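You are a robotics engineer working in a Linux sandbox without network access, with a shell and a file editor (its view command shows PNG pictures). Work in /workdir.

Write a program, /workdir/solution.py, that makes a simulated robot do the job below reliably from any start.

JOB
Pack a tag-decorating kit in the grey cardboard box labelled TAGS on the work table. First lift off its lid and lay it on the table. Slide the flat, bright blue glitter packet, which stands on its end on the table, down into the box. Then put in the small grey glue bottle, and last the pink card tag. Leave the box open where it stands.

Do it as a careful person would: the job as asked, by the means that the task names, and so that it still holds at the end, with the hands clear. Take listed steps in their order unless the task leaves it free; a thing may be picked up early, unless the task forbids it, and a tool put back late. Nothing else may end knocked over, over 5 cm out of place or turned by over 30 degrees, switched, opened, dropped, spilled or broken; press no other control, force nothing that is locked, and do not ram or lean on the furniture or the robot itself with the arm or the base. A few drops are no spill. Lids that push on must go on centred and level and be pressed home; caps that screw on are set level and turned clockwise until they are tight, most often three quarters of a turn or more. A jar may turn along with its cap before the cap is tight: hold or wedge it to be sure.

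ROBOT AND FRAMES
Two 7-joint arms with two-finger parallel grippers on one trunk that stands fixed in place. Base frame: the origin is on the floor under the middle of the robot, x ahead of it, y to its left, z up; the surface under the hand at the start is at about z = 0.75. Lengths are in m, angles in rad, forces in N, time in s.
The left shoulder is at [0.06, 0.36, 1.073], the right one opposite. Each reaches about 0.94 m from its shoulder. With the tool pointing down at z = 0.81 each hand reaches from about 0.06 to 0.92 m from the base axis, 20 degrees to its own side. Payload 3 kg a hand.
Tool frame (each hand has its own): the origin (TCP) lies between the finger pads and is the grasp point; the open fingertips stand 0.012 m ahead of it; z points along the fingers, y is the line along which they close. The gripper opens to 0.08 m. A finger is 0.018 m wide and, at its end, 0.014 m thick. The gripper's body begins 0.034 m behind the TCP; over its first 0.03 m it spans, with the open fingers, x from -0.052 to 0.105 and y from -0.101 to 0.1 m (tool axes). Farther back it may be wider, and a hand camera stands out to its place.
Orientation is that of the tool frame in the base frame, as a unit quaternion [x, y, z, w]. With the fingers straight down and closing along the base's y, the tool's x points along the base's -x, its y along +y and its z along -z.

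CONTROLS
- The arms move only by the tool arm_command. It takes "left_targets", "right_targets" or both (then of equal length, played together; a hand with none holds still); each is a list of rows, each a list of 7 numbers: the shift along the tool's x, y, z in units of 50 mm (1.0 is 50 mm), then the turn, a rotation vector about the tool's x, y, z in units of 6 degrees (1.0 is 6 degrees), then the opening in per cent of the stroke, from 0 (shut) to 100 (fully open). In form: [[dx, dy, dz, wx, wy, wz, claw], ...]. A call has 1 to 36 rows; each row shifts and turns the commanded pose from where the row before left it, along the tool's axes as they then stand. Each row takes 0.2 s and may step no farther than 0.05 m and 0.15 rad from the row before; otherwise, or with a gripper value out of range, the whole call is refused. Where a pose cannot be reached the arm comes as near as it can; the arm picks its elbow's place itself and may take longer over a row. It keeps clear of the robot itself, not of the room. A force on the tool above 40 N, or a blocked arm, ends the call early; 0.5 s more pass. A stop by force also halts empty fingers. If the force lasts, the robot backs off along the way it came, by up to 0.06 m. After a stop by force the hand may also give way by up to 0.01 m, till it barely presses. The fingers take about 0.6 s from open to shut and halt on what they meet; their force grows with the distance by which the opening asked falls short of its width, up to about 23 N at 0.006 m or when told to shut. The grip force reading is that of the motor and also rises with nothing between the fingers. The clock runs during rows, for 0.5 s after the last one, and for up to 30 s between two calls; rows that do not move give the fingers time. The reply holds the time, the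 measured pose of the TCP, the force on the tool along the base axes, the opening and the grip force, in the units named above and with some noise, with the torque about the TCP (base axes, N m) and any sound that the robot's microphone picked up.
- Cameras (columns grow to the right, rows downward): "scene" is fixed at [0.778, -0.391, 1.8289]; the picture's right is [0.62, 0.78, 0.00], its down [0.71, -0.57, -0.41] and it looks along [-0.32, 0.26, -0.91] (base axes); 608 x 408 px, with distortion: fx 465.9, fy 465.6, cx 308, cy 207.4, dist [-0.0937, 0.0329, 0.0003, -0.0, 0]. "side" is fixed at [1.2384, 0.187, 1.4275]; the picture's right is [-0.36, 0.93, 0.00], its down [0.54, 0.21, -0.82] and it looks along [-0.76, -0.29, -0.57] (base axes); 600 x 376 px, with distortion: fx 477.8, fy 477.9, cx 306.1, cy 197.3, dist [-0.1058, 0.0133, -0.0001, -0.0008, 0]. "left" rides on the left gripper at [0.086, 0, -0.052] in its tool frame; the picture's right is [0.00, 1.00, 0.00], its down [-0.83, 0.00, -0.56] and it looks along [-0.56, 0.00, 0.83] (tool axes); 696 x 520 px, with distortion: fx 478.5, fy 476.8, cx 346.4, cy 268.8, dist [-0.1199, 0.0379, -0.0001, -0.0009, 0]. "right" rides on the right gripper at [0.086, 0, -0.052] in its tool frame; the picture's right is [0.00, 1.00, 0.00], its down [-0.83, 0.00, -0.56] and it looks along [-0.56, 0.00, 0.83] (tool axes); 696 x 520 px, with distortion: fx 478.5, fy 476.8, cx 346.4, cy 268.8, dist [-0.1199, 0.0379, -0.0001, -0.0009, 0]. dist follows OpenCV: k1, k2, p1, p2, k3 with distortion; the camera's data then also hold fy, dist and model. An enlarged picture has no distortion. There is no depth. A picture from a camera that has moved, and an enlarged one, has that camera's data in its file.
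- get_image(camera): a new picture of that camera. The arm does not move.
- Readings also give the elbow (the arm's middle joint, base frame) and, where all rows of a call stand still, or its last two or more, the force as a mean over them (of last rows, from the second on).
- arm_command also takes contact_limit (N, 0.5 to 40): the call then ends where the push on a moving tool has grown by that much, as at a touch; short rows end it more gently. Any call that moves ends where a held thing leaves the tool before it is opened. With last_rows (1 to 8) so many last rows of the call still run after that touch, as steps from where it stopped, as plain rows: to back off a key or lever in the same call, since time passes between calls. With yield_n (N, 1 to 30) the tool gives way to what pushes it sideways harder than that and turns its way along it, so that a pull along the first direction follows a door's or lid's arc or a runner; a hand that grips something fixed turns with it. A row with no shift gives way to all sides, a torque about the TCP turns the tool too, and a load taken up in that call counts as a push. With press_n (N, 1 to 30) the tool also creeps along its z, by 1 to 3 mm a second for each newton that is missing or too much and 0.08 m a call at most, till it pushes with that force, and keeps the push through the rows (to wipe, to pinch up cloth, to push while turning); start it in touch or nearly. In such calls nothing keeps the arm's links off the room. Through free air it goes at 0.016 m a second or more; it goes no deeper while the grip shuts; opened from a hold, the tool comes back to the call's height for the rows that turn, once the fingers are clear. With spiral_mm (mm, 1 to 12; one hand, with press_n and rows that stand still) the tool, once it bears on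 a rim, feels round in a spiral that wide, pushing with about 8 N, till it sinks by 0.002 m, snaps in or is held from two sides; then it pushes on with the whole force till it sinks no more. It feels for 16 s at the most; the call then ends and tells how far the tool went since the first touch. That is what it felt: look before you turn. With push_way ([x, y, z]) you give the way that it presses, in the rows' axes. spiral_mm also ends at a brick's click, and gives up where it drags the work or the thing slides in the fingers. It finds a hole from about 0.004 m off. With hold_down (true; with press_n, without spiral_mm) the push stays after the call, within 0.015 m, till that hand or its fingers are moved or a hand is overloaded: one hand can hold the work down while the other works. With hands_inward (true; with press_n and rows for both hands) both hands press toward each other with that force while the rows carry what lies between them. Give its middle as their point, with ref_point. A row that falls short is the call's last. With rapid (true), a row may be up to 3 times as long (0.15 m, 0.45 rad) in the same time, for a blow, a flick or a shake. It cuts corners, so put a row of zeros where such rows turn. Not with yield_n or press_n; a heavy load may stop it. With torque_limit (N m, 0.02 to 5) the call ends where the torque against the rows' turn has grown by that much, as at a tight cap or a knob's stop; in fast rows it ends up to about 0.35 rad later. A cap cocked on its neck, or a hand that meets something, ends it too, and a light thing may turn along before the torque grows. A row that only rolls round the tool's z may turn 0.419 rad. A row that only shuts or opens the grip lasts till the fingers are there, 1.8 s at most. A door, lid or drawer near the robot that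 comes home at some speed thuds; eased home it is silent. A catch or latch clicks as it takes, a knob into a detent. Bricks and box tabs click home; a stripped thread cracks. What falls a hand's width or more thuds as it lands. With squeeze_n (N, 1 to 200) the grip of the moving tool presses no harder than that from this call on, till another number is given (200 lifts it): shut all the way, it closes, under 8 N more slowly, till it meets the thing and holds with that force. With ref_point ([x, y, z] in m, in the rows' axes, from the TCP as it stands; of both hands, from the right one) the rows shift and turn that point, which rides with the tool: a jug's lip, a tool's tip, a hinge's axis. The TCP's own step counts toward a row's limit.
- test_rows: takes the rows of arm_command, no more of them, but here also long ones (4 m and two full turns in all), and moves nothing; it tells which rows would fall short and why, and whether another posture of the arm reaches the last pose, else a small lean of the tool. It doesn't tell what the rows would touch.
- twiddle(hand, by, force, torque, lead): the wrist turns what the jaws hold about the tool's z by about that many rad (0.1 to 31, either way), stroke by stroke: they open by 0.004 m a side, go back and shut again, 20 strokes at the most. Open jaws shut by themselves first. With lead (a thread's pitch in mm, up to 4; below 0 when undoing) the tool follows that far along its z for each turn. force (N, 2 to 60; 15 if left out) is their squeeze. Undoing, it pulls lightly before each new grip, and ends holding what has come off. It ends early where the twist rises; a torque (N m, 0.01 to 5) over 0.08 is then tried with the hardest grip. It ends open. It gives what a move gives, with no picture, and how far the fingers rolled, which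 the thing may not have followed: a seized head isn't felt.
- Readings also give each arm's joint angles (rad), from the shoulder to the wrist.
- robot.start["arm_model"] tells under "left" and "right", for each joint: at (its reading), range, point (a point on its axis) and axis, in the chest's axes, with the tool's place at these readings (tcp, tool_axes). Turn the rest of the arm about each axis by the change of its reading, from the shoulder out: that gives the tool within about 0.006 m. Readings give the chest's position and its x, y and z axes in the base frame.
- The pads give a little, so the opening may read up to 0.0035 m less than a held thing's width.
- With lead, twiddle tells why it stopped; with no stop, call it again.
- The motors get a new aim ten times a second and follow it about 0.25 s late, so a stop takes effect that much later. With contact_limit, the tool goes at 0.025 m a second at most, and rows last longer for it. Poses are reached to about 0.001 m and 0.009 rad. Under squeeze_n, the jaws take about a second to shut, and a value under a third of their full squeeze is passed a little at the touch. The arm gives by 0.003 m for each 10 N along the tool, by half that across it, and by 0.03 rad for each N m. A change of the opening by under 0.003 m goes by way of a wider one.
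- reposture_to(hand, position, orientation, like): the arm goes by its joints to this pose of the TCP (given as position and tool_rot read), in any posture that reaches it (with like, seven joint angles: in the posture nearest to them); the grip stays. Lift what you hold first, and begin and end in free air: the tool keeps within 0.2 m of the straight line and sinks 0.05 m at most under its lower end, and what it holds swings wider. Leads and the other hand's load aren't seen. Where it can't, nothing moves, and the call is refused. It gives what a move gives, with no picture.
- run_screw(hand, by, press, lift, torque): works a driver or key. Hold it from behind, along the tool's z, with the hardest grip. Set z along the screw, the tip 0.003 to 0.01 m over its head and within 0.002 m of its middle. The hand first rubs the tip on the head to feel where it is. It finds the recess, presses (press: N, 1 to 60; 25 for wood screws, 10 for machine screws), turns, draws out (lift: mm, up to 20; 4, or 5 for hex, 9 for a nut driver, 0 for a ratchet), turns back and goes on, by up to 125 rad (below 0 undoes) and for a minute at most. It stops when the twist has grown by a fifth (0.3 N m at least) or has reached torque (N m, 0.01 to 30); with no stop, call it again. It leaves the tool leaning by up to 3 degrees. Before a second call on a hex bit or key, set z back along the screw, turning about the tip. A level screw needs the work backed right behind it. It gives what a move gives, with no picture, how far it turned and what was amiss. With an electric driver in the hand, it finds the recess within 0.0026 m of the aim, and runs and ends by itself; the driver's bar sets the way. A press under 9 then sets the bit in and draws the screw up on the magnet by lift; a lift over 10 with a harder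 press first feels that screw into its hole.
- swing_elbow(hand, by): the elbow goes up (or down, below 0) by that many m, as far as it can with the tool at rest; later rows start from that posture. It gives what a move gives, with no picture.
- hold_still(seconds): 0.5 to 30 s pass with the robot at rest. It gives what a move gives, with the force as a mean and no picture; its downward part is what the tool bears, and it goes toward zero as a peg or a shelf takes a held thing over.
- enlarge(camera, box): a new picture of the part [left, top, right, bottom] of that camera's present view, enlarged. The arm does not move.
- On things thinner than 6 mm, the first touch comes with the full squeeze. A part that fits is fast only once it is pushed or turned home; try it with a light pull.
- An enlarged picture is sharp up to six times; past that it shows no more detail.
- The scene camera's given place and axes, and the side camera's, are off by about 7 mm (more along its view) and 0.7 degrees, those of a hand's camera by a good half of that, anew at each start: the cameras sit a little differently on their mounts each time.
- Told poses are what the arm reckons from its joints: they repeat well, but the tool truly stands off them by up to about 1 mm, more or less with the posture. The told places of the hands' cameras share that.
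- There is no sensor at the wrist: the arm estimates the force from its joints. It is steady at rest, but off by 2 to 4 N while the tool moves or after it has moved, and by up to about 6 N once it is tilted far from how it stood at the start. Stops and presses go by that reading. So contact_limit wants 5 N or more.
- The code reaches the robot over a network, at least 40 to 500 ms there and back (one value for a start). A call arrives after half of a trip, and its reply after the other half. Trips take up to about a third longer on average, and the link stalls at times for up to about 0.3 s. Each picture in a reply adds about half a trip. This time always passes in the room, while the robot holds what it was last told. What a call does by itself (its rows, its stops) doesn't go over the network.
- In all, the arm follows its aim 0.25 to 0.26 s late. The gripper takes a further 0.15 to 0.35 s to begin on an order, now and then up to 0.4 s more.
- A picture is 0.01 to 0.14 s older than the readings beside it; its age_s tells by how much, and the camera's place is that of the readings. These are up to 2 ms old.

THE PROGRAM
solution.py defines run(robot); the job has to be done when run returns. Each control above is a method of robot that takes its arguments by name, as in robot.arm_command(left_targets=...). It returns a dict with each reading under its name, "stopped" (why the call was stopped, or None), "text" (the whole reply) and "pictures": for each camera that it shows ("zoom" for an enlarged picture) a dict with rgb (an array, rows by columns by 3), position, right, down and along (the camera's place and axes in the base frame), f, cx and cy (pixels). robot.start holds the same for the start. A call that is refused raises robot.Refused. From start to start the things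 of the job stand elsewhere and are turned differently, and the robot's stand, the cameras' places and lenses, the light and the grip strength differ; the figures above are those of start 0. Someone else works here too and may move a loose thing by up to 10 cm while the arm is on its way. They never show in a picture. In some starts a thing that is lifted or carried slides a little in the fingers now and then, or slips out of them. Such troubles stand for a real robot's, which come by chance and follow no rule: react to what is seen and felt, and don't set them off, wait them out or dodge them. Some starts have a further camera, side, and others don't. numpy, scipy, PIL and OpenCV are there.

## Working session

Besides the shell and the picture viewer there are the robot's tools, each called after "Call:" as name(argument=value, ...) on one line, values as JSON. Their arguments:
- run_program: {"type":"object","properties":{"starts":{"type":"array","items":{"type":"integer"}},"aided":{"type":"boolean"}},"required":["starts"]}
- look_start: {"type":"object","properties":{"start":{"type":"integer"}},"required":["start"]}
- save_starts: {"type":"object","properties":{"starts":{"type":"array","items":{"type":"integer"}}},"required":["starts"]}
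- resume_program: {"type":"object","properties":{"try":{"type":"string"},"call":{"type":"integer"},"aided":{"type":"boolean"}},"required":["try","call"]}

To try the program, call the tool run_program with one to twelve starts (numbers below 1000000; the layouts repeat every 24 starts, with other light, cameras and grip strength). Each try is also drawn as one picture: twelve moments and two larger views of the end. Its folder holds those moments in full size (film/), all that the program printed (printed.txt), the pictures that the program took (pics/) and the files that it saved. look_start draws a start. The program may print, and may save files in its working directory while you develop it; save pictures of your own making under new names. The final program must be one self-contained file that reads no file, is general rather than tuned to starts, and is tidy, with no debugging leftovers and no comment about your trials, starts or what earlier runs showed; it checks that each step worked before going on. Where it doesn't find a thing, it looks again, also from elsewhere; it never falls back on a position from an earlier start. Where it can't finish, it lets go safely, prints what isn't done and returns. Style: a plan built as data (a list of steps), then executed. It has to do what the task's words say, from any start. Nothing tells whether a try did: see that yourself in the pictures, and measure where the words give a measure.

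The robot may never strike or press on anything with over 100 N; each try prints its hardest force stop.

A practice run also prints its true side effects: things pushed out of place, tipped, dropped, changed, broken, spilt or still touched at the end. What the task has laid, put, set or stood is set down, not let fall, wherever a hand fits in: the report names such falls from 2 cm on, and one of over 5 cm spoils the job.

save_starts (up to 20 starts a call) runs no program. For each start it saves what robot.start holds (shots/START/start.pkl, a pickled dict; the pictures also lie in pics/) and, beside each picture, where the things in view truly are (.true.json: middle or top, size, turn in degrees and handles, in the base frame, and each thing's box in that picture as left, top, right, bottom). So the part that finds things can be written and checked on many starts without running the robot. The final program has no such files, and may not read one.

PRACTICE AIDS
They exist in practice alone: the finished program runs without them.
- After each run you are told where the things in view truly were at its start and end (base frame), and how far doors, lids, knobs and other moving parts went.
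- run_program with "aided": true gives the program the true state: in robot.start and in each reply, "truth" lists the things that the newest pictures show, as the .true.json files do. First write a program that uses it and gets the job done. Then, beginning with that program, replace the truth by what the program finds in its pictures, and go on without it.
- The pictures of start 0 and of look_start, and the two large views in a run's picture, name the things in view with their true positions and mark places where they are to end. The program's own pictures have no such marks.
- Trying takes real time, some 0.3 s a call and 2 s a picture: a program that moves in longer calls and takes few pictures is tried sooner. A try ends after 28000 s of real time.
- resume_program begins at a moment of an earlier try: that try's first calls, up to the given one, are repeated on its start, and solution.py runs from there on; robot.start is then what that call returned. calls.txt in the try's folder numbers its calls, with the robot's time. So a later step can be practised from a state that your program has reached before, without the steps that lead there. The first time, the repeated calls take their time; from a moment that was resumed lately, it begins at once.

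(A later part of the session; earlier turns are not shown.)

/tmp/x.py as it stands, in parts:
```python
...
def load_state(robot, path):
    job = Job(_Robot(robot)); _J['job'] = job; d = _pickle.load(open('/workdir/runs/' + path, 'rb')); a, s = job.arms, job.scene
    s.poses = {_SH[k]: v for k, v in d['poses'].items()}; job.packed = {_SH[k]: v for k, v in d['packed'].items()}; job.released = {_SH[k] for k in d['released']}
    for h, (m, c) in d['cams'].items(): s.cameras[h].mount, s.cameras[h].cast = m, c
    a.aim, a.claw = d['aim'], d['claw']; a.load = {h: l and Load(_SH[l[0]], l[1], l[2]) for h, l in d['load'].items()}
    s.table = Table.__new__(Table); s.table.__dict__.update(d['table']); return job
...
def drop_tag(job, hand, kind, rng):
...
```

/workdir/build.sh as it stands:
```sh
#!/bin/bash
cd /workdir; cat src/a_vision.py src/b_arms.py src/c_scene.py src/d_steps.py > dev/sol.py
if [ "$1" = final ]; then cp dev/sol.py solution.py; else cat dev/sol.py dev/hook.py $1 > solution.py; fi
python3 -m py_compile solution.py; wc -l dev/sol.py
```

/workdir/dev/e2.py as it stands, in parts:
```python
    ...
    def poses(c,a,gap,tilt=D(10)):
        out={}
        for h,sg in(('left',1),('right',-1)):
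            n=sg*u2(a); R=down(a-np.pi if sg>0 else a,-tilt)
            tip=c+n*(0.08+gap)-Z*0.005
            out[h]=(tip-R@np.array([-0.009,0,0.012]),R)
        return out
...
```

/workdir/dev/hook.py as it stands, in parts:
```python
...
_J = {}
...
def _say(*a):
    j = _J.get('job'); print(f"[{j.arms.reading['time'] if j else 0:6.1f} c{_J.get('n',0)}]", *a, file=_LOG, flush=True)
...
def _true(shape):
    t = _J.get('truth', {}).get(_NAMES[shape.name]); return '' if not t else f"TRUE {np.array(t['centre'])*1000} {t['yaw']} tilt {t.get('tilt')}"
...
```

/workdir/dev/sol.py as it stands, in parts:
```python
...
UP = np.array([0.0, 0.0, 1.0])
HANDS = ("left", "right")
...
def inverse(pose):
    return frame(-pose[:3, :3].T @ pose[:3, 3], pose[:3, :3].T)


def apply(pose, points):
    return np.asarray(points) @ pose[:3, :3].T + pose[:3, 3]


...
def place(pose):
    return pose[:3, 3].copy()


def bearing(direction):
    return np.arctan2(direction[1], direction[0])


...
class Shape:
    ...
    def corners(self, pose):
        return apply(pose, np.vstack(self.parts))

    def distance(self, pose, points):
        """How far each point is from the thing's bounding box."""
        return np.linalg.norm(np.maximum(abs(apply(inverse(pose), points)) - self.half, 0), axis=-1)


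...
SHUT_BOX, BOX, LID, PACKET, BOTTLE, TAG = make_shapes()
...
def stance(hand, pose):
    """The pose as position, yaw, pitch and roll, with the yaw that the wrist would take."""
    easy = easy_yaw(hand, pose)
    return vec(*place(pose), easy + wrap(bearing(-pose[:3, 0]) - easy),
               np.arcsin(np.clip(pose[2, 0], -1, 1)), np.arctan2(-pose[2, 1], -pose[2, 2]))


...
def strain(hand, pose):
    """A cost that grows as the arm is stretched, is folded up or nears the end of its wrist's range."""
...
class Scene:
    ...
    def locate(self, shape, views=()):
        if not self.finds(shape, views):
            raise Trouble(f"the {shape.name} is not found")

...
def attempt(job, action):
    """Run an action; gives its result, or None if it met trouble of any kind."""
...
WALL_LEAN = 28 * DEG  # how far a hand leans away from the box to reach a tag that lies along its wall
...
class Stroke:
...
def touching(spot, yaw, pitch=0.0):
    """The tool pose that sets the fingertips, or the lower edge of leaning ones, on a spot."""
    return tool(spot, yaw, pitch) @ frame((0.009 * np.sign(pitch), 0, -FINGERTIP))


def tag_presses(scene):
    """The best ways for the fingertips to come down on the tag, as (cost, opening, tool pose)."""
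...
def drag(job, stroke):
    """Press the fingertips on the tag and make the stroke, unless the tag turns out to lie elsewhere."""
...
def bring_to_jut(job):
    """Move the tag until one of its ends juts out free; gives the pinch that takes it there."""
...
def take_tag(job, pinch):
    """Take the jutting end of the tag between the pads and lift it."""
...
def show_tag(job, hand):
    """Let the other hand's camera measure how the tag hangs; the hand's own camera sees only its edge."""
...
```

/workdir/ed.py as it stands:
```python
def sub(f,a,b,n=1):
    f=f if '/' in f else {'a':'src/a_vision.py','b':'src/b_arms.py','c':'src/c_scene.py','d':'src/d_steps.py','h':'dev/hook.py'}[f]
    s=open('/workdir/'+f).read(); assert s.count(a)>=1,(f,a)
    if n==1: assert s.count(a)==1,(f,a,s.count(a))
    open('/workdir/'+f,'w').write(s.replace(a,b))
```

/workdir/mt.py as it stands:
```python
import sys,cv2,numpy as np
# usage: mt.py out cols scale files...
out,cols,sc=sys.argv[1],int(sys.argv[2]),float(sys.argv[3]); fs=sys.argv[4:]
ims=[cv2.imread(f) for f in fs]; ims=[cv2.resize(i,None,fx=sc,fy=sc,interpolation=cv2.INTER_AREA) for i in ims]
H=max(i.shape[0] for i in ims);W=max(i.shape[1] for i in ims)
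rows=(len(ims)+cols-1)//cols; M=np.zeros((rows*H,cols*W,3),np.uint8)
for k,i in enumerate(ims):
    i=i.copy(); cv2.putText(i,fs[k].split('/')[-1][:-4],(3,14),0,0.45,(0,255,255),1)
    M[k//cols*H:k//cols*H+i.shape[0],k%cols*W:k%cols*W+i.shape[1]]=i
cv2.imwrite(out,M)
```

```bash
cd /workdir && grep -n -B6 -A3 "above 40\|over 40\|force on the tool" runs/045_start160/log.txt | cut -c1-230 | head -70; grep -n "next_stroke" runs/045_start160/log.txt | grep "<" | cut -c1-120
```

```text
292-[1284.2 c243] < next_stroke right op 0.068 shift [40. 69.  0.] turn -12 cpu 0.3
293-[1287.3 c244]   r [ 582.8 -408.   920. ] [13.8 -0.1 -0.1] err [ 0.1 -0.5  0. ] 0.2 F [-0.8 -0.6  0.1] op 0.0678 q[ 0.2 -0.3  0.1]   
294-[1293.5 c245]   r [ 583.5 -407.5  787.3] [13.8 -0.1 -0.1] err [ 0.8  0.  -0.1] 0.2 F [ 1.2  1.1 -1.5] op 0.0678 q[ 0.1 -0.2  0.2] {'contact_limit': 12}  
295-[1293.5 c246] follow card tag True m0.99 s0.89 [ 582.3 -407.7  750.4] x-166.0 up-0.0 moved 0.4 TRUE [ 584. -407.  750.] -166.0 tilt 180
296-[1294.7 c247]   r [ 582.1 -407.7  782.1] [14.1  0.1  0.2] err [ 0.3  0.  -0.4] 0.2 F [ 1.6  0.3 -1.8] op 0.0678 q[ 0.1 -0.2  0.2]   
297-[1296.6 c248]   r [ 582.2 -408.2  763.3] [14.1  0.1  0.1] err [ 0.3 -0.5  6.9] 0.0 F [-0.6 -0.7 -0.2] op 0.0678 q[ 0.1 -0.2  0.3] {'contact_limit': 5} stopped in row 4 (right hand): touch [0.06, -0.06, 0.04]
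298:[1301.8 c249]   r [ 621.  -341.4  763.2] [ 2.5 -0.  -0. ] err [-1.3 -3.  -0.1] 0.5 F [-2.7 -0.9 -0.2] op 0.0678 q[ 0.3 -0.2  0.3] {'widen': 0.0, 'press_n': 10, 'push_way': [np.float64(-4.196223313272993e-09), np.float64(1.7202
299-[1303.8 c250]   r [ 621.1 -341.4  863.2] [ 2.5 -0.1  0. ] err [0.1 0.  0. ] 0.1 F [-1.4 -1.2 -2.3] op 0.0678 q[ 0.3 -0.3  0.2]   
300-[1303.8 c251] follow card tag True m1.00 s1.00 [ 621.  -349.5  750.4] x-176.8 up-0.0 moved 8.1 TRUE [ 622. -349.  750.] -177.0 tilt 180
301-[1303.8 c251] > next_stroke
14:[ 697.5 c12] < next_stroke left op 0.0 shift [20. 35.  0.] turn 0 cpu 0.5
25:[ 723.8 c21] < next_stroke left op 0.016 shift [-85.  85.   0.] turn 0 cpu 0.4
35:[ 745.5 c29] < next_stroke left op 0.068 shift [-75.  68.   0.] turn -44 cpu 0.3
45:[ 768.5 c37] < next_stroke left op 0.016 shift [-50.   5.   0.] turn 0 cpu 0.4
55:[ 789.4 c45] < next_stroke left op 0.016 shift [-6.  1.  0.] turn 0 cpu 0.4
102:[ 881.0 c86] < next_stroke right op 0.0 shift [-20. -35.   0.] turn 0 cpu 0.4
112:[ 901.2 c94] < next_stroke right op 0.016 shift [ 10. -39.   0.] turn 0 cpu 0.4
122:[ 919.4 c102] < next_stroke right op 0.0 shift [120.   0.   0.] turn 0 cpu 0.5
132:[ 941.1 c110] < next_stroke right op 0.068 shift [35. 20.  0.] turn 36 cpu 0.3
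142:[ 962.9 c118] < next_stroke right op 0.0 shift [21. 77.  0.] turn 0 cpu 0.4
152:[ 987.2 c126] < next_stroke right op 0.068 shift [ 31. 116.   0.] turn 0 cpu 0.4
162:[1009.0 c134] < next_stroke right op 0.0 shift [ 0. 80.  0.] turn 0 cpu 0.5
172:[1029.4 c142] < next_stroke right op 0.0 shift [-60. 104.   0.] turn 0 cpu 0.4
182:[1055.6 c150] < next_stroke left op 0.068 shift [-60. 104.   0.] turn -82 cpu 0.3
193:[1088.4 c160] < next_stroke left op 0.068 shift [-75.  12.   0.] turn 0 cpu 0.4
203:[1108.0 c168] < next_stroke left op 0.016 shift [-54.  -0.   0.] turn 0 cpu 0.4
213:[1128.8 c176] < next_stroke left op 0.016 shift [-9.  0.  0.] turn 0 cpu 0.4
261:[1218.9 c218] < next_stroke right op 0.0 shift [ -0. -80.   0.] turn 0 cpu 0.3
271:[1241.3 c226] < next_stroke right op 0.068 shift [104. -60.   0.] turn 0 cpu 0.5
281:[1263.6 c234] < next_stroke right op 0.068 shift [40.  0.  0.] turn -36 cpu 0.3
292:[1284.2 c243] < next_stroke right op 0.068 shift [40. 69.  0.] turn -12 cpu 0.3
302:[1303.8 c251] < next_stroke right op 0.016 shift [ 60. 104.   0.] turn 0 cpu 0.4
312:[1326.2 c259] < next_stroke right op 0.016 shift [  0. 120.   0.] turn 0 cpu 0.4
322:[1353.2 c267] < next_stroke left op 0.0 shift [-31. 116.   0.] turn 0 cpu 0.4
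333:[1384.6 c276] < next_stroke right op 0.068 shift [-104.   60.    0.] turn 90 cpu 0.3
345:[1418.9 c287] < next_stroke right op 0.068 shift [-75.  72.   0.] turn 0 cpu 0.4
355:[1439.8 c295] < next_stroke left op 0.016 shift [-56.   2.   0.] turn 0 cpu 0.4
366:[1466.3 c304] < next_stroke left op 0.016 shift [-9.  2.  0.] turn 0 cpu 0.4
413:[1554.0 c345] < next_stroke left op 0.0 shift [ 0. 80.  0.] turn 0 cpu 0.4
424:[1582.3 c354] < next_stroke left op 0.016 shift [ 31. 116.   0.] turn 0 cpu 0.5
434:[1604.6 c362] < next_stroke right op 0.068 shift [0. 0. 0.] turn 86 cpu 0.3
445:[1637.2 c372] < next_stroke left op 0.016 shift [-51.   1.   0.] turn 0 cpu 0.5
```

```bash
cd /workdir && python3 - <<'E'
from ed import sub
sub('d','push_way=list(-press[2, :3]))','push_way=(-press[2, :3]).tolist())')
E
grep -n "stopped" runs/045_start160/log.txt | grep -v ": touch\|left the tool" | cut -c1-330; sed -n '14,24p;102,112p;261,271p' runs/045_start160/log.txt | sed 's/.push_way.*\]}//' | cut -c1-250; grep -n "follow box" runs/045_start160/log.txt | cut -c1-150
```

```text
298:[1301.8 c249]   r [ 621.  -341.4  763.2] [ 2.5 -0.  -0. ] err [-1.3 -3.  -0.1] 0.5 F [-2.7 -0.9 -0.2] op 0.0678 q[ 0.3 -0.2  0.3] {'widen': 0.0, 'press_n': 10, 'push_way': [np.float64(-4.196223313272993e-09), np.float64(1.7202993758818589e-10), np.float64(0.9999999999999999)]} stopped in row 23 (right hand): the force on the
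[ 697.5 c12] < next_stroke left op 0.0 shift [20. 35.  0.] turn 0 cpu 0.5
[ 704.0 c13]   r [ 500.8 -599.8 1170.4] [ 0.1 -0.  -0.1] err [0.8 0.2 0.4] 0.2 F [-0.2  0.7 -0.8] op 0.0 q[-0.5 -0.   0. ]   
[ 709.2 c14]   l [606.4 -49.3 919.7] [-134.5   -0.3    0.2] err [-1.3  0.4 -0.3] 0.4 F [-1.9  1.6  1. ] op 0.0 q[ 0.5  0.1 -0.1]   
[ 715.3 c15]   l [606.7 -49.4 787.6] [-134.5   -0.3    0.2] err [-1.   0.3  0.2] 0.4 F [-0.4  1.6  1.5] op 0.0 q[ 0.5  0.1 -0.1] {'contact_limit': 12}  
[ 715.3 c16] follow card tag True m1.00 s0.59 [604.4 -78.4 750.4] x135.0 up0.0 moved 0.7 TRUE [606. -78. 750.] -45.0 tilt 0
[ 716.5 c17]   l [606.9 -49.7 781.9] [-135.     0.4   -0. ] err [-1.1  0.6 -0.4] 0.2 F [-0.4  2.   1.9] op 0.0 q[ 0.6  0.1 -0.1]   
[ 718.4 c18]   l [607.1 -50.  763.2] [-135.     0.3    0. ] err [-0.6  0.1  7. ] 0.2 F [-1.3  1.1  2.1] op 0.0 q[ 0.6  0.1 -0.1] {'contact_limit': 5} stopped in row 4 (left hand): touch [-0.07, -0.06, 0.1]
[ 721.8 c19]   l [628.  -18.6 762.9] [-135.1   -0.1   -0.6] err [ 0.7 -3.2 -0.3] 0.6 F [-4.  -2.1  9.9] op 0.0 q[ 0.5  0.1 -0.1] {'widen': 0.0, 'press_n': 10,   
[ 723.8 c20]   l [627.5 -15.8 857. ] [-135.1    0.    -0.3] err [-0.5  2.8 -5.9] 0.1 F [-2.2  1.1 -0.1] op 0.0 q[ 0.5  0.1 -0.1]   
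[ 723.8 c21] follow card tag True m1.00 s1.00 [625.3 -46.2 750.4] x134.7 up0.0 moved 0.8 TRUE [627. -46. 750.] -45.0 tilt 0
[ 723.8 c21] > next_stroke
[ 881.0 c86] < next_stroke right op 0.0 shift [-20. -35.   0.] turn 0 cpu 0.4
[ 886.4 c87]   r [ 464.2 -355.   920.3] [46.2 -0.  -0. ] err [ 0.1 -0.1  0.3] 0.3 F [-0.6 -0.5 -1.5] op 0.0 q[-0.2  0.3  0.1]   
[ 892.5 c88]   r [ 464.  -354.4  787.7] [45.6  0.1 -0. ] err [-0.1  0.5  0.3] 0.3 F [ 0.2 -1.2 -2.4] op 0.0 q[-0.2  0.2 -0.2] {'contact_limit': 12}  
[ 892.5 c89] follow card tag True m1.00 s0.51 [ 476.  -317.4  750.4] x-44.5 up-0.0 moved 0.9 TRUE [ 478. -316.  750.] -45.0 tilt 180
[ 893.7 c90]   r [ 463.4 -355.4  782.6] [45.6  0.1 -0. ] err [-0.3  0.6  0.4] 0.2 F [-0.2 -1.6 -2.6] op 0.0 q[-0.2  0.1 -0.2]   
[ 895.8 c91]   r [ 463.4 -355.8  763.2] [45.6  0.1 -0. ] err [-0.2  0.1  6.9] 0.2 F [-2.2 -1.7 -1.4] op 0.0 q[-0.1  0.1 -0.3] {'contact_limit': 5} stopped in row 5 (right hand): touch [0.29, -0.09, 0.03]
[ 899.2 c92]   r [ 445.7 -388.9  762.8] [45.6 -0.5  0.1] err [ 2.1  1.4 -0.4] 0.5 F [2.8 2.8 8.6] op 0.0 q[-0.2  0.1 -0.3] {'widen': 0.0, 'press_n': 10,   
[ 901.2 c93]   r [ 442.5 -390.5  858.6] [45.6 -0.5  0.1] err [-3.2 -1.6 -4.2] 0.4 F [ 1.8  0.6 -2.5] op 0.0 q[-0.4  0.3  0. ]   
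[ 901.2 c94] follow card tag True m1.00 s1.00 [ 458.  -350.1  750.4] x-44.4 up0.0 moved 0.4 TRUE [ 459. -349.  750.] -45.0 tilt 180
[ 901.2 c94] > next_stroke
[ 901.2 c94] < next_stroke right op 0.016 shift [ 10. -39.   0.] turn 0 cpu 0.4
[1218.9 c218] < next_stroke right op 0.0 shift [ -0. -80.   0.] turn 0 cpu 0.3
[1224.8 c219]   r [ 447.2 -296.3  920.3] [ 48.2 -28.4   0.1] err [-0.2  0.1  0.3] 0.4 F [-1.4 -1.5  0.1] op 0.0 q[ 0.9 -0.8  0.7]   
[1230.8 c220]   r [ 447.6 -296.4  790.3] [ 48.2 -28.2  -0.1] err [ 0.2 -0.   0.1] 0.2 F [-1.4  0.4  0.1] op 0.0 q[ 2.  -1.9  0.8] {'contact_limit': 12}  
[1230.8 c221] follow card tag True m0.94 s1.00 [ 447.1 -277.9  750.4] x-132.2 up-0.0 moved 2.1 TRUE [ 450. -276.  750.] -132.0 tilt 180
[1232.1 c222]   r [ 444.8 -297.7  785.4] [ 47.2 -27.7   0.2] err [-0.5 -0.1  0.2] 0.3 F [-0.8  0.2 -0.8] op 0.0 q[ 2.  -2.   0.8]   
[1234.1 c223]   r [ 445.  -297.2  765.7] [ 47.3 -27.7   0.2] err [-0.2  0.4  6.5] 0.2 F [0.6 0.  0. ] op 0.0 q[ 2.1 -2.1  0.7] {'contact_limit': 5} stopped in row 5 (right hand): touch [0.11, 0.15, -0.09]
[1239.3 c224]   r [ 445.1 -376.6  765. ] [ 47.2 -28.2  -0.3] err [-0.3  1.  -0.7] 0.3 F [0.6 3.7 9. ] op 0.0 q[ 1.9 -2.1  0.6] {'widen': 0.0, 'press_n': 10,   
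[1241.3 c225]   r [ 445.6 -378.1  861.9] [ 47.  -28.   -0.3] err [ 0.2 -0.8 -3.6] 0.2 F [ 0.1  0.5 -1.1] op 0.0 q[ 1.4 -1.5  0.7]   
[1241.3 c226] follow card tag True m0.99 s1.00 [ 448.6 -354.7  750.4] x-131.2 up-0.0 moved 2.8 TRUE [ 450. -354.  750.] -132.0 tilt 180
[1241.3 c226] > next_stroke
[1241.3 c226] < next_stroke right op 0.068 shift [104. -60.   0.] turn 0 cpu 0.5
```

```bash
cd /workdir && sed -n 298p runs/045_start160/log.txt | cut -c280-; grep -n "follow box\|follow lid" runs/045_start160/log.txt | cut -c1-150; sed -n 1,13p runs/045_start160/log.txt | cut -c1-170; grep -n -i "stop" runs/045_start160/calls.txt | head; cat runs/045_start160/printed.txt | head; python3 mt.py pics/a.png 2 0.8 $(ls runs/045_start160/pics/*.png | awk -F/ '{n=$NF+0; if (n>=550 && n<=557) print}')
```

```text
topped in row 23 (right hand): the force on the tool passed its limit at 40 N (the readings are fro [0.04, -0.25, -0.2]
[ 677.3 c1]   l [ 499.5  600.2 1169.7] [-0.1 -0.1 -0.1] err [-0.5  0.2 -0.3] 0.2 F [-0.2  1.9  1.3] op 0.0157 q[-0.1 -0.4 -0.1]   
[ 681.3 c2]   r [ 498.8 -600.5 1168.4] [-0.2 -0.1  0.1] err [-1.2 -0.5 -1.6] 0.3 F [-1.9 -0.9 -0.7] op 0.0 q[-0.4 -0.1 -0. ]   
[ 685.1 c3]   l [ 471.1   99.  1218.4] [-0.1 12.  -0.2] err [ 1.1 -1.  -1.6] 0.3 F [-0.8  1.   0.5] op 0.0157 q[0.3 0.3 0.1]   
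[ 685.1 c3]   r [ 470.6 -520.1 1220.2] [ 0.1 11.9 -0.2] err [ 0.6 -0.1  0.2] 0.3 F [-0.4 -1.2 -0.3] op 0.0 q[-0.3 -0.  -0.1]   
[ 688.2 c6]   l [ 468.5  421.  1220.4] [ 0.  12.  -0.1] err [-1.5  1.   0.4] 0.1 F [-1.4  1.3  1. ] op 0.0157 q[ 0.1 -0.2 -0.1]   
[ 688.2 c6]   r [ 471.2 -199.3 1220.4] [ 0.  12.  -0.1] err [1.2 0.7 0.4] 0.1 F [-1.8  2.3 -0.6] op 0.0 q[-0.1  0.4  0.2]   
[ 694.5 c9]   l [ 498.4  601.2 1170. ] [ 0.2  0.2 -0. ] err [-1.6  1.2  0. ] 0.3 F [-1.2  1.1  1.1] op 0.0157 q[-0.1 -0.4 -0.1]   
[ 697.5 c10]   r [599.7 -79.3 944.3] [27.1 20.   0. ] err [ 1.1 -0.4  0.2] 0.4 F [-1.6 -0.4 -2.6] op 0.0 q[ 0.1  0.5 -0.2]   
[ 697.5 c11] follow card tag True m0.81 s1.00 [605.1 -78.  750.4] x135.5 up0.0 moved 2.6 TRUE [606. -78. 750.] -45.0 tilt 0
[ 697.5 c11] > bring_to_jut
[ 697.5 c11] > choose_course
[ 697.5 c12] < choose_course ('right', 0.1) cpu 1.2
[ 697.5 c12] > next_stroke
right 70 TRUE [ 531. -198.  982.] 180.0 tilt 90 TRUE [507. 362. 761.] 60.0 tilt 0
drop wall TRUE [ 478. -316.  750.] -45.0 tilt 180
  recovered 0 202 TRUE [ 531. -198.  988.] 180.0 tilt 90 lid TRUE [507. 362. 761.] 60.0 tilt 0
drop near TRUE [ 450. -276.  750.] -132.0 tilt 180
  recovered 0 329 TRUE [ 532. -197.  988.] 180.0 tilt 90 lid TRUE [507. 362. 761.] 60.0 tilt 0
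drop wall TRUE [ 452. -137.  750.] -175.0 tilt 0
  recovered 0 398 TRUE [ 531. -198.  977.] 180.0 tilt 90 lid TRUE [507. 362. 761.] 60.0 tilt 0
```

```bash
cd /workdir && sed -n '281,312p' runs/045_start160/log.txt | sed 's/.push_way.*\]}//' | cut -c1-210 | grep -v "^\[.*\] > "; grep -n "TRUE" runs/045_start160/log.txt | grep -i "load" | cut -c1-160; grep -n "get_image" runs/045_start160/calls.txt | awk '$1+0>545 && $1+0<565'
```

```text
[1263.6 c234] < next_stroke right op 0.068 shift [40.  0.  0.] turn -36 cpu 0.3
[1266.7 c235]   r [ 543.4 -407.   919.4] [49.5 -0.2  0.1] err [ 0.3 -0.2 -0.6] 0.3 F [-1.2 -1.3  0.5] op 0.0678 q[ 0.  -0.1  0. ]   
[1272.8 c236]   r [ 543.9 -407.   787.4] [49.5 -0.3  0.2] err [ 0.8 -0.2  0. ] 0.4 F [ 1.5 -0.4 -1.1] op 0.0678 q[-0.  -0.1  0.1] {'contact_limit': 12}  
[1272.8 c237] follow card tag True m0.99 s0.89 [ 542.4 -407.5  750.4] x-130.3 up-0.0 moved 1.0 TRUE [ 544. -406.  750.] -131.0 tilt 180
[1274.0 c238]   r [ 542.4 -407.9  782.1] [50.1  0.5 -0.1] err [ 0.6 -0.5 -0.3] 0.4 F [ 0.1 -1.4 -0.8] op 0.0678 q[-0.  -0.1  0.1]   
[1275.0 c239]   r [ 542.8 -407.   782.6] [49.5  0.  -0.3] err [ 0.8  0.1 -0. ] 0.3 F [ 0.  -1.4 -0.8] op 0.0678 q[-0.  -0.1  0.1]   
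[1277.2 c240]   r [ 542.8 -407.4  763.2] [49.5  0.  -0.3] err [ 0.6 -0.3  6.6] 0.2 F [0.1 0.  0.1] op 0.0678 q[-0.  -0.1  0.1] {'contact_limit': 5} stopped in row 5 (right hand): touch [-0.03, 0.03, 0.0]
[1282.2 c241]   r [ 582.6 -407.   763.1] [13.8 -0.3  0. ] err [ 0.2  0.5 -0.1] 0.3 F [-3.3 -0.9  9.7] op 0.0678 q[ 0.1 -0.2  0.3] {'widen': 0.0, 'press_n': 10,   
[1284.2 c242]   r [ 581.  -407.   858.3] [13.8 -0.3  0. ] err [-1.5  0.4 -4.9] 0.3 F [-0.5 -0.7 -0.5] op 0.0678 q[ 0.2 -0.3  0.1]   
[1284.2 c243] follow card tag True m1.00 s1.00 [ 582.7 -407.5  750.4] x-166.1 up-0.0 moved 0.5 TRUE [ 584. -407.  750.] -166.0 tilt 180
[1284.2 c243] < next_stroke right op 0.068 shift [40. 69.  0.] turn -12 cpu 0.3
[1287.3 c244]   r [ 582.8 -408.   920. ] [13.8 -0.1 -0.1] err [ 0.1 -0.5  0. ] 0.2 F [-0.8 -0.6  0.1] op 0.0678 q[ 0.2 -0.3  0.1]   
[1293.5 c245]   r [ 583.5 -407.5  787.3] [13.8 -0.1 -0.1] err [ 0.8  0.  -0.1] 0.2 F [ 1.2  1.1 -1.5] op 0.0678 q[ 0.1 -0.2  0.2] {'contact_limit': 12}  
[1293.5 c246] follow card tag True m0.99 s0.89 [ 582.3 -407.7  750.4] x-166.0 up-0.0 moved 0.4 TRUE [ 584. -407.  750.] -166.0 tilt 180
[1294.7 c247]   r [ 582.1 -407.7  782.1] [14.1  0.1  0.2] err [ 0.3  0.  -0.4] 0.2 F [ 1.6  0.3 -1.8] op 0.0678 q[ 0.1 -0.2  0.2]   
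[1296.6 c248]   r [ 582.2 -408.2  763.3] [14.1  0.1  0.1] err [ 0.3 -0.5  6.9] 0.0 F [-0.6 -0.7 -0.2] op 0.0678 q[ 0.1 -0.2  0.3] {'contact_limit': 5} stopped in row 4 (right hand): touch [0.06, -0.06, 0.04]
[1301.8 c249]   r [ 621.  -341.4  763.2] [ 2.5 -0.  -0. ] err [-1.3 -3.  -0.1] 0.5 F [-2.7 -0.9 -0.2] op 0.0678 q[ 0.3 -0.2  0.3] {'widen': 0.0, 'press_n': 10,  stopped in row 23 (right hand): the force on the 
[1303.8 c250]   r [ 621.1 -341.4  863.2] [ 2.5 -0.1  0. ] err [0.1 0.  0. ] 0.1 F [-1.4 -1.2 -2.3] op 0.0678 q[ 0.3 -0.3  0.2]   
[1303.8 c251] follow card tag True m1.00 s1.00 [ 621.  -349.5  750.4] x-176.8 up-0.0 moved 8.1 TRUE [ 622. -349.  750.] -177.0 tilt 180
[1303.8 c251] < next_stroke right op 0.016 shift [ 60. 104.   0.] turn 0 cpu 0.4
[1307.6 c252]   r [ 621.9 -361.9  920. ] [-26.7  -0.1  -0.1] err [ 0.3 -0.4  0. ] 0.2 F [ 0.2 -2.2 -1.6] op 0.0157 q[ 0.3 -0.3  0.1]   
[1313.8 c253]   r [ 622.1 -361.3  787. ] [-26.7  -0.1  -0.1] err [ 0.5  0.2 -0.4] 0.2 F [ 1.2 -0.3 -0.5] op 0.0157 q[ 0.3 -0.3  0.3] {'contact_limit': 12}  
[1313.8 c254] follow card tag True m1.00 s0.78 [ 620.6 -348.8  750.4] x-176.7 up-0.0 moved 0.7 TRUE [ 622. -349.  750.] -177.0 tilt 180
[1315.0 c255]   r [ 621.  -361.2  782.5] [-26.7  -0.1  -0.1] err [ 0.  -0.3 -0.2] 0.3 F [ 0.4 -0.9 -0.8] op 0.0157 q[ 0.3 -0.2  0.3]   
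[1317.2 c256]   r [ 621.3 -361.   763.3] [-26.7  -0.1  -0.1] err [ 0.3 -0.   6.6] 0.2 F [-0.3 -1.  -0.3] op 0.0157 q[ 0.3 -0.2  0.3] {'contact_limit': 5} stopped in row 6 (right hand): touch [-0.06, -0.06, 0.01
[1324.2 c257]   r [ 682.3 -259.4  763.1] [-26.8   0.1   0.1] err [ 1.  -2.5 -0.2] 0.2 F [-2.  -6.3 10. ] op 0.0154 q[ 0.4 -0.2  0.3] {'widen': 0.0, 'press_n': 10,   
[1326.2 c258]   r [ 682.3 -258.5  859.4] [-26.7   0.2   0.3] err [ 0.   0.9 -3.7] 0.3 F [-2.1 -0.3 -1.5] op 0.0157 q[ 0.4 -0.3  0.2]   
[1326.2 c259] follow card tag True m1.00 s1.00 [ 677.9 -256.8  750.4] x-177.5 up-0.0 moved 10.1 TRUE [ 679. -257.  750.] -178.0 tilt 180
[1326.2 c259] < next_stroke right op 0.016 shift [  0. 120.   0.] turn 0 cpu 0.4
83:[ 850.5 c70] load card tag True m1.00 s0.89 in hand [-0.   0.  57.6] lean [ 0. -0.] world [ 530.1 -197.3  982.1] TRUE [ 531. -198.  982.] 180.0 tilt 90
242:[1191.8 c202] load card tag True m0.98 s0.87 in hand [-0.1 -0.  52. ] lean [0. 0.] world [ 529.8 -197.1  988. ] TRUE [ 531. -198.  988.] 180.0 tilt 90
394:[1524.7 c329] load card tag True m0.97 s0.87 in hand [-0.1  0.  51.2] lean [ 0. -0.] world [ 530.6 -196.7  987.7] TRUE [ 532. -197.  988.] 180.0 tilt 90
474:[1707.7 c398] load card tag True m1.00 s0.89 in hand [-0.1  0.  61.8] lean [-0. -0.] world [ 530.5 -197.1  976.9] TRUE [ 531. -198.  977.] 180.0 tilt 90
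548:548 1284.3 s get_image
551:551 1293.6 s get_image
556:556 1303.9 s get_image
559:559 1313.8 s get_image
564:564 1326.3 s get_image
```

View /workdir/pics/a.png

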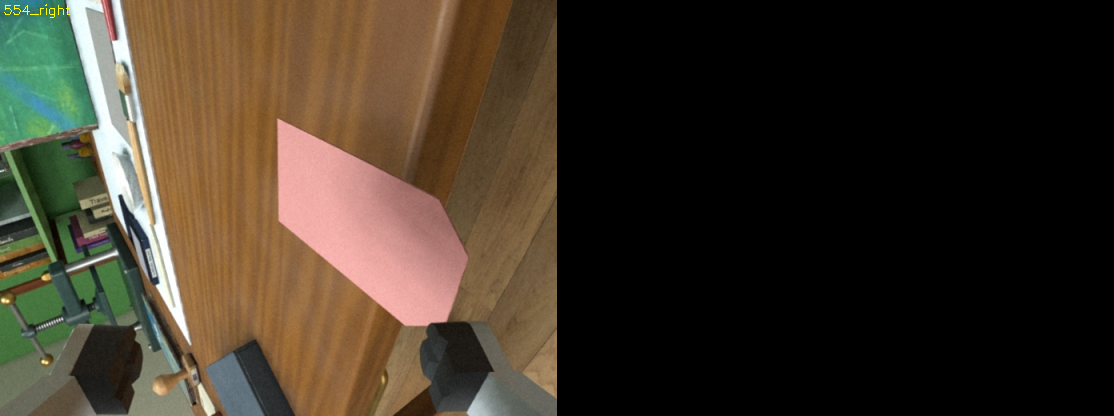

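```bash
cd /workdir && python3 - <<'E'
from ed import sub
sub('d',', press_n=10, push_way=(-press[2, :3]).tolist())',', press_n=10)')
E
cat > dev/t_x.py <<'E'

def run(robot):
    job = load_state(robot, '035_start160/state_074.pkl'); arms, scene = job.arms, job.scene
    hand = 'right'; rng = np.random.default_rng(3)
    drop_tag(job, hand, 'near', rng); scene.locate(TAG)
    # slide the tag against the wall and pull it away again, on each side of the box
    for rep in range(3):
        box, tag = scene.poses[BOX], scene.poses[TAG]
        loc = apply(inverse(box), place(tag)); k = int(abs(loc[1]) - BOX.half[1] > abs(loc[0]) - BOX.half[0]); n = box[:3, k] * np.sign(loc[k])
        presses = [p for p in tag_presses(scene) if p[2][2, 2] > -0.95 and p[2][:3, 2] @ n < -0.3]
        gap = BOX.distance(box, TAG.corners(tag) + 0.01 * UP).min(); _say('GAP', gap, len(presses))
        for shift in (n * 0.04, -n * (0.04 + gap - 0.003 if rep == 0 else 0.04)):
            presses = [p for p in tag_presses(scene) if p[2][2, 2] > -0.95 and p[2][:3, 2] @ n < -0.3] or [(0, 0.0, touching(apply(scene.poses[TAG], (0, 0, 0)) + 0.018 * n, bearing(n) + np.pi, -WALL_LEAN))]
            c, op, press = presses[0]; h = min(HANDS, key=lambda h: strain(h, press))
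            _say('STROKE', h, np.degrees(stance(h, press)[3:]), shift); attempt(job, lambda job: drag(job, Stroke(h, press, op, shift, 0)))
    def again(job):
        job.scene.locate(TAG); p = bring_to_jut(job); take_tag(job, p); show_tag(job, p.hand); return p.hand
    hand = attempt(job, again); print(hand, _J['n'], _true(TAG), _true(BOX))
E
cat dev/state.py dev/tagdrop.py dev/t_x.py > /tmp/x.py; ./build.sh /tmp/x.py; awk 'length>120' dev/sol.py
```

```text
1954 dev/sol.py
```

Call:
resume_program(try="035_start160", call=199, aided=true)

```text
start 160: the program crashed; ended at 424 s after 1 calls; force stops 0; side effects: none; picture: runs/046_start160/film.png
truly, at the start (base frame, m): grey tag box lid middle [0.533, -0.196, 0.882], turned 47.0 degrees; work table top [0.83, 0.0, 0.75], turned -90.0 degrees; blue glitter pack middle [0.476, -0.373, 0.806], turned 90.0 degrees; small glue bottle middle [0.652, 0.157, 0.792], turned 147.0 degrees; pink card tag middle [0.659, 0.347, 0.75], turned -17.0 degrees; grey tag box middle [0.533, -0.196, 0.82], turned 47.0 degrees; wooden paste brush middle [0.75, 0.21, 0.758], turned -88.0 degrees
truly, at the end (base frame, m): grey tag box lid middle [0.507, 0.362, 0.761], turned 60.0 degrees; work table top [0.83, 0.0, 0.75], turned -90.0 degrees; blue glitter pack middle [0.546, -0.18, 0.81], turned 138.0 degrees; small glue bottle middle [0.497, -0.209, 0.796], turned 128.0 degrees; pink card tag middle [0.463, 0.026, 0.75], turned -76.0 degrees; grey tag box middle [0.532, -0.197, 0.82], turned 48.0 degrees; red flat brush middle [0.764, -0.01, 0.758], turned -86.0 degrees; blue glued book block middle [0.553, 0.66, 0.786], turned 3.0 degrees; green paint dish middle [0.85, -0.15, 0.762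], turned -90.0 degrees; cream cover board middle [0.852, -0.013, 0.754], turned -87.0 degrees; rust glued book block middle [0.55, 0.66, 0.762], turned 0.0 degrees; wooden paste brush middle [0.75, 0.21, 0.758], turned -88.0 degrees; rubber stamp middle [0.705, 0.595, 0.789], turned -90.0 degrees
Traceback (most recent call last):
  File "solution.py", line 2136, in run
    drop_tag(job, hand, 'near', rng); scene.locate(TAG)
    ~~~~~~~~^^^^^^^^^^^^^^^^^^^^^^^^
  File "solution.py", line 2117, in drop_tag
    arms.travel(hand, p); arms.load[hand] = None; arms.grip(hand, 0.03); arms.shift(hand, 0.1 * UP, step=0.02)
    ~~~~~~~~~~~^^^^^^^^^
  File "solution.py", line 650, in travel
    self.move({hand: path[:-1] + [shifted(goal, UP * depth)]}, **pace)
    ~~~~~~~~~^^^^^^^^^^^^^^^^^^^^^^^^^^^^^^^^^^^^^^^^^^^^^^^^^^^^^^^^^
  File "solution.py", line 587, in move
    raise Trouble(stopped)
<run_path>.Trouble: stopped in row 9 (right hand): the held thing left the tool; the commanded pose is now the measured one
```

```bash
cd /workdir && python3 - <<'E'
from ed import sub
sub('dev/t_x.py',"""    drop_tag(job, hand, 'near', rng); scene.locate(TAG)
""","""    def again(job):
        job.scene.locate(TAG); p = bring_to_jut(job); take_tag(job, p); show_tag(job, p.hand); return p.hand
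    while not (hand and attempt(job, lambda job: drop_tag(job, hand, 'near', rng))):
        attempt(job, free_hands); hand = attempt(job, again)
    scene.locate(TAG)
""")
E
cat dev/state.py dev/tagdrop.py dev/t_x.py > /tmp/x.py; ./build.sh /tmp/x.py
```

```text
1954 dev/sol.py
```

Call:
resume_program(try="035_start160", call=199, aided=true)

```text
start 160: the program ran to its end; ended at 567 s after 65 calls; force stops 1, the hardest at 40 N; side effects: none; picture: runs/047_start160/film.png
truly, at the start (base frame, m): grey tag box lid middle [0.533, -0.196, 0.882], turned 47.0 degrees; work table top [0.83, 0.0, 0.75], turned -90.0 degrees; blue glitter pack middle [0.476, -0.373, 0.806], turned 90.0 degrees; small glue bottle middle [0.652, 0.157, 0.792], turned 147.0 degrees; pink card tag middle [0.659, 0.347, 0.75], turned -17.0 degrees; grey tag box middle [0.533, -0.196, 0.82], turned 47.0 degrees; wooden paste brush middle [0.75, 0.21, 0.758], turned -88.0 degrees
truly, at the end (base frame, m): grey tag box lid middle [0.507, 0.362, 0.761], turned 60.0 degrees; work table top [0.83, 0.0, 0.75], turned -90.0 degrees; blue glitter pack middle [0.533, -0.171, 0.81], turned 140.0 degrees; grey box top [0.52, -0.188, 0.754], turned 49.0 degrees; small glue bottle middle [0.486, -0.201, 0.796], turned 130.0 degrees; pink card tag middle [0.584, -0.222, 0.75], turned -40.0 degrees; grey tag box middle [0.52, -0.188, 0.82], turned 49.0 degrees; red flat brush middle [0.764, -0.01, 0.758], turned -86.0 degrees; beige card tag middle [0.75, -0.44, 0.75], turned -90.0 degrees; green paint dish middle [0.85, -0.15, 0.762], turned -90.0 degrees; black glass paperweight middle [0.91, -0.334, 0.787], turned -90.0 degrees; blue glued book block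 middle [0.553, 0.66, 0.786], turned 3.0 degrees; cream cover board middle [0.852, -0.013, 0.754], turned -87.0 degrees; teal card tag middle [0.858, -0.442, 0.75], turned -87.0 degrees; rust glued book block middle [0.55, 0.66, 0.762], turned 0.0 degrees; punch lever middle [0.786, -0.6, 0.844], turned to -0.0 degrees (shut 0.0, open 13.0)
truly, parts that move: punch lever turns from 0 (shut) to 13 (open) degrees: -0 at the start, -0 to -0 on the way, -0 at the end
drop near TRUE [ 595. -239.  750.] -42.0 tilt 0
Trouble: the tag cannot be slid from where it is
None 65 TRUE [ 584. -222.  750.] -40.0 tilt 0 TRUE [ 520. -188.  820.] 49.0 tilt 0
```

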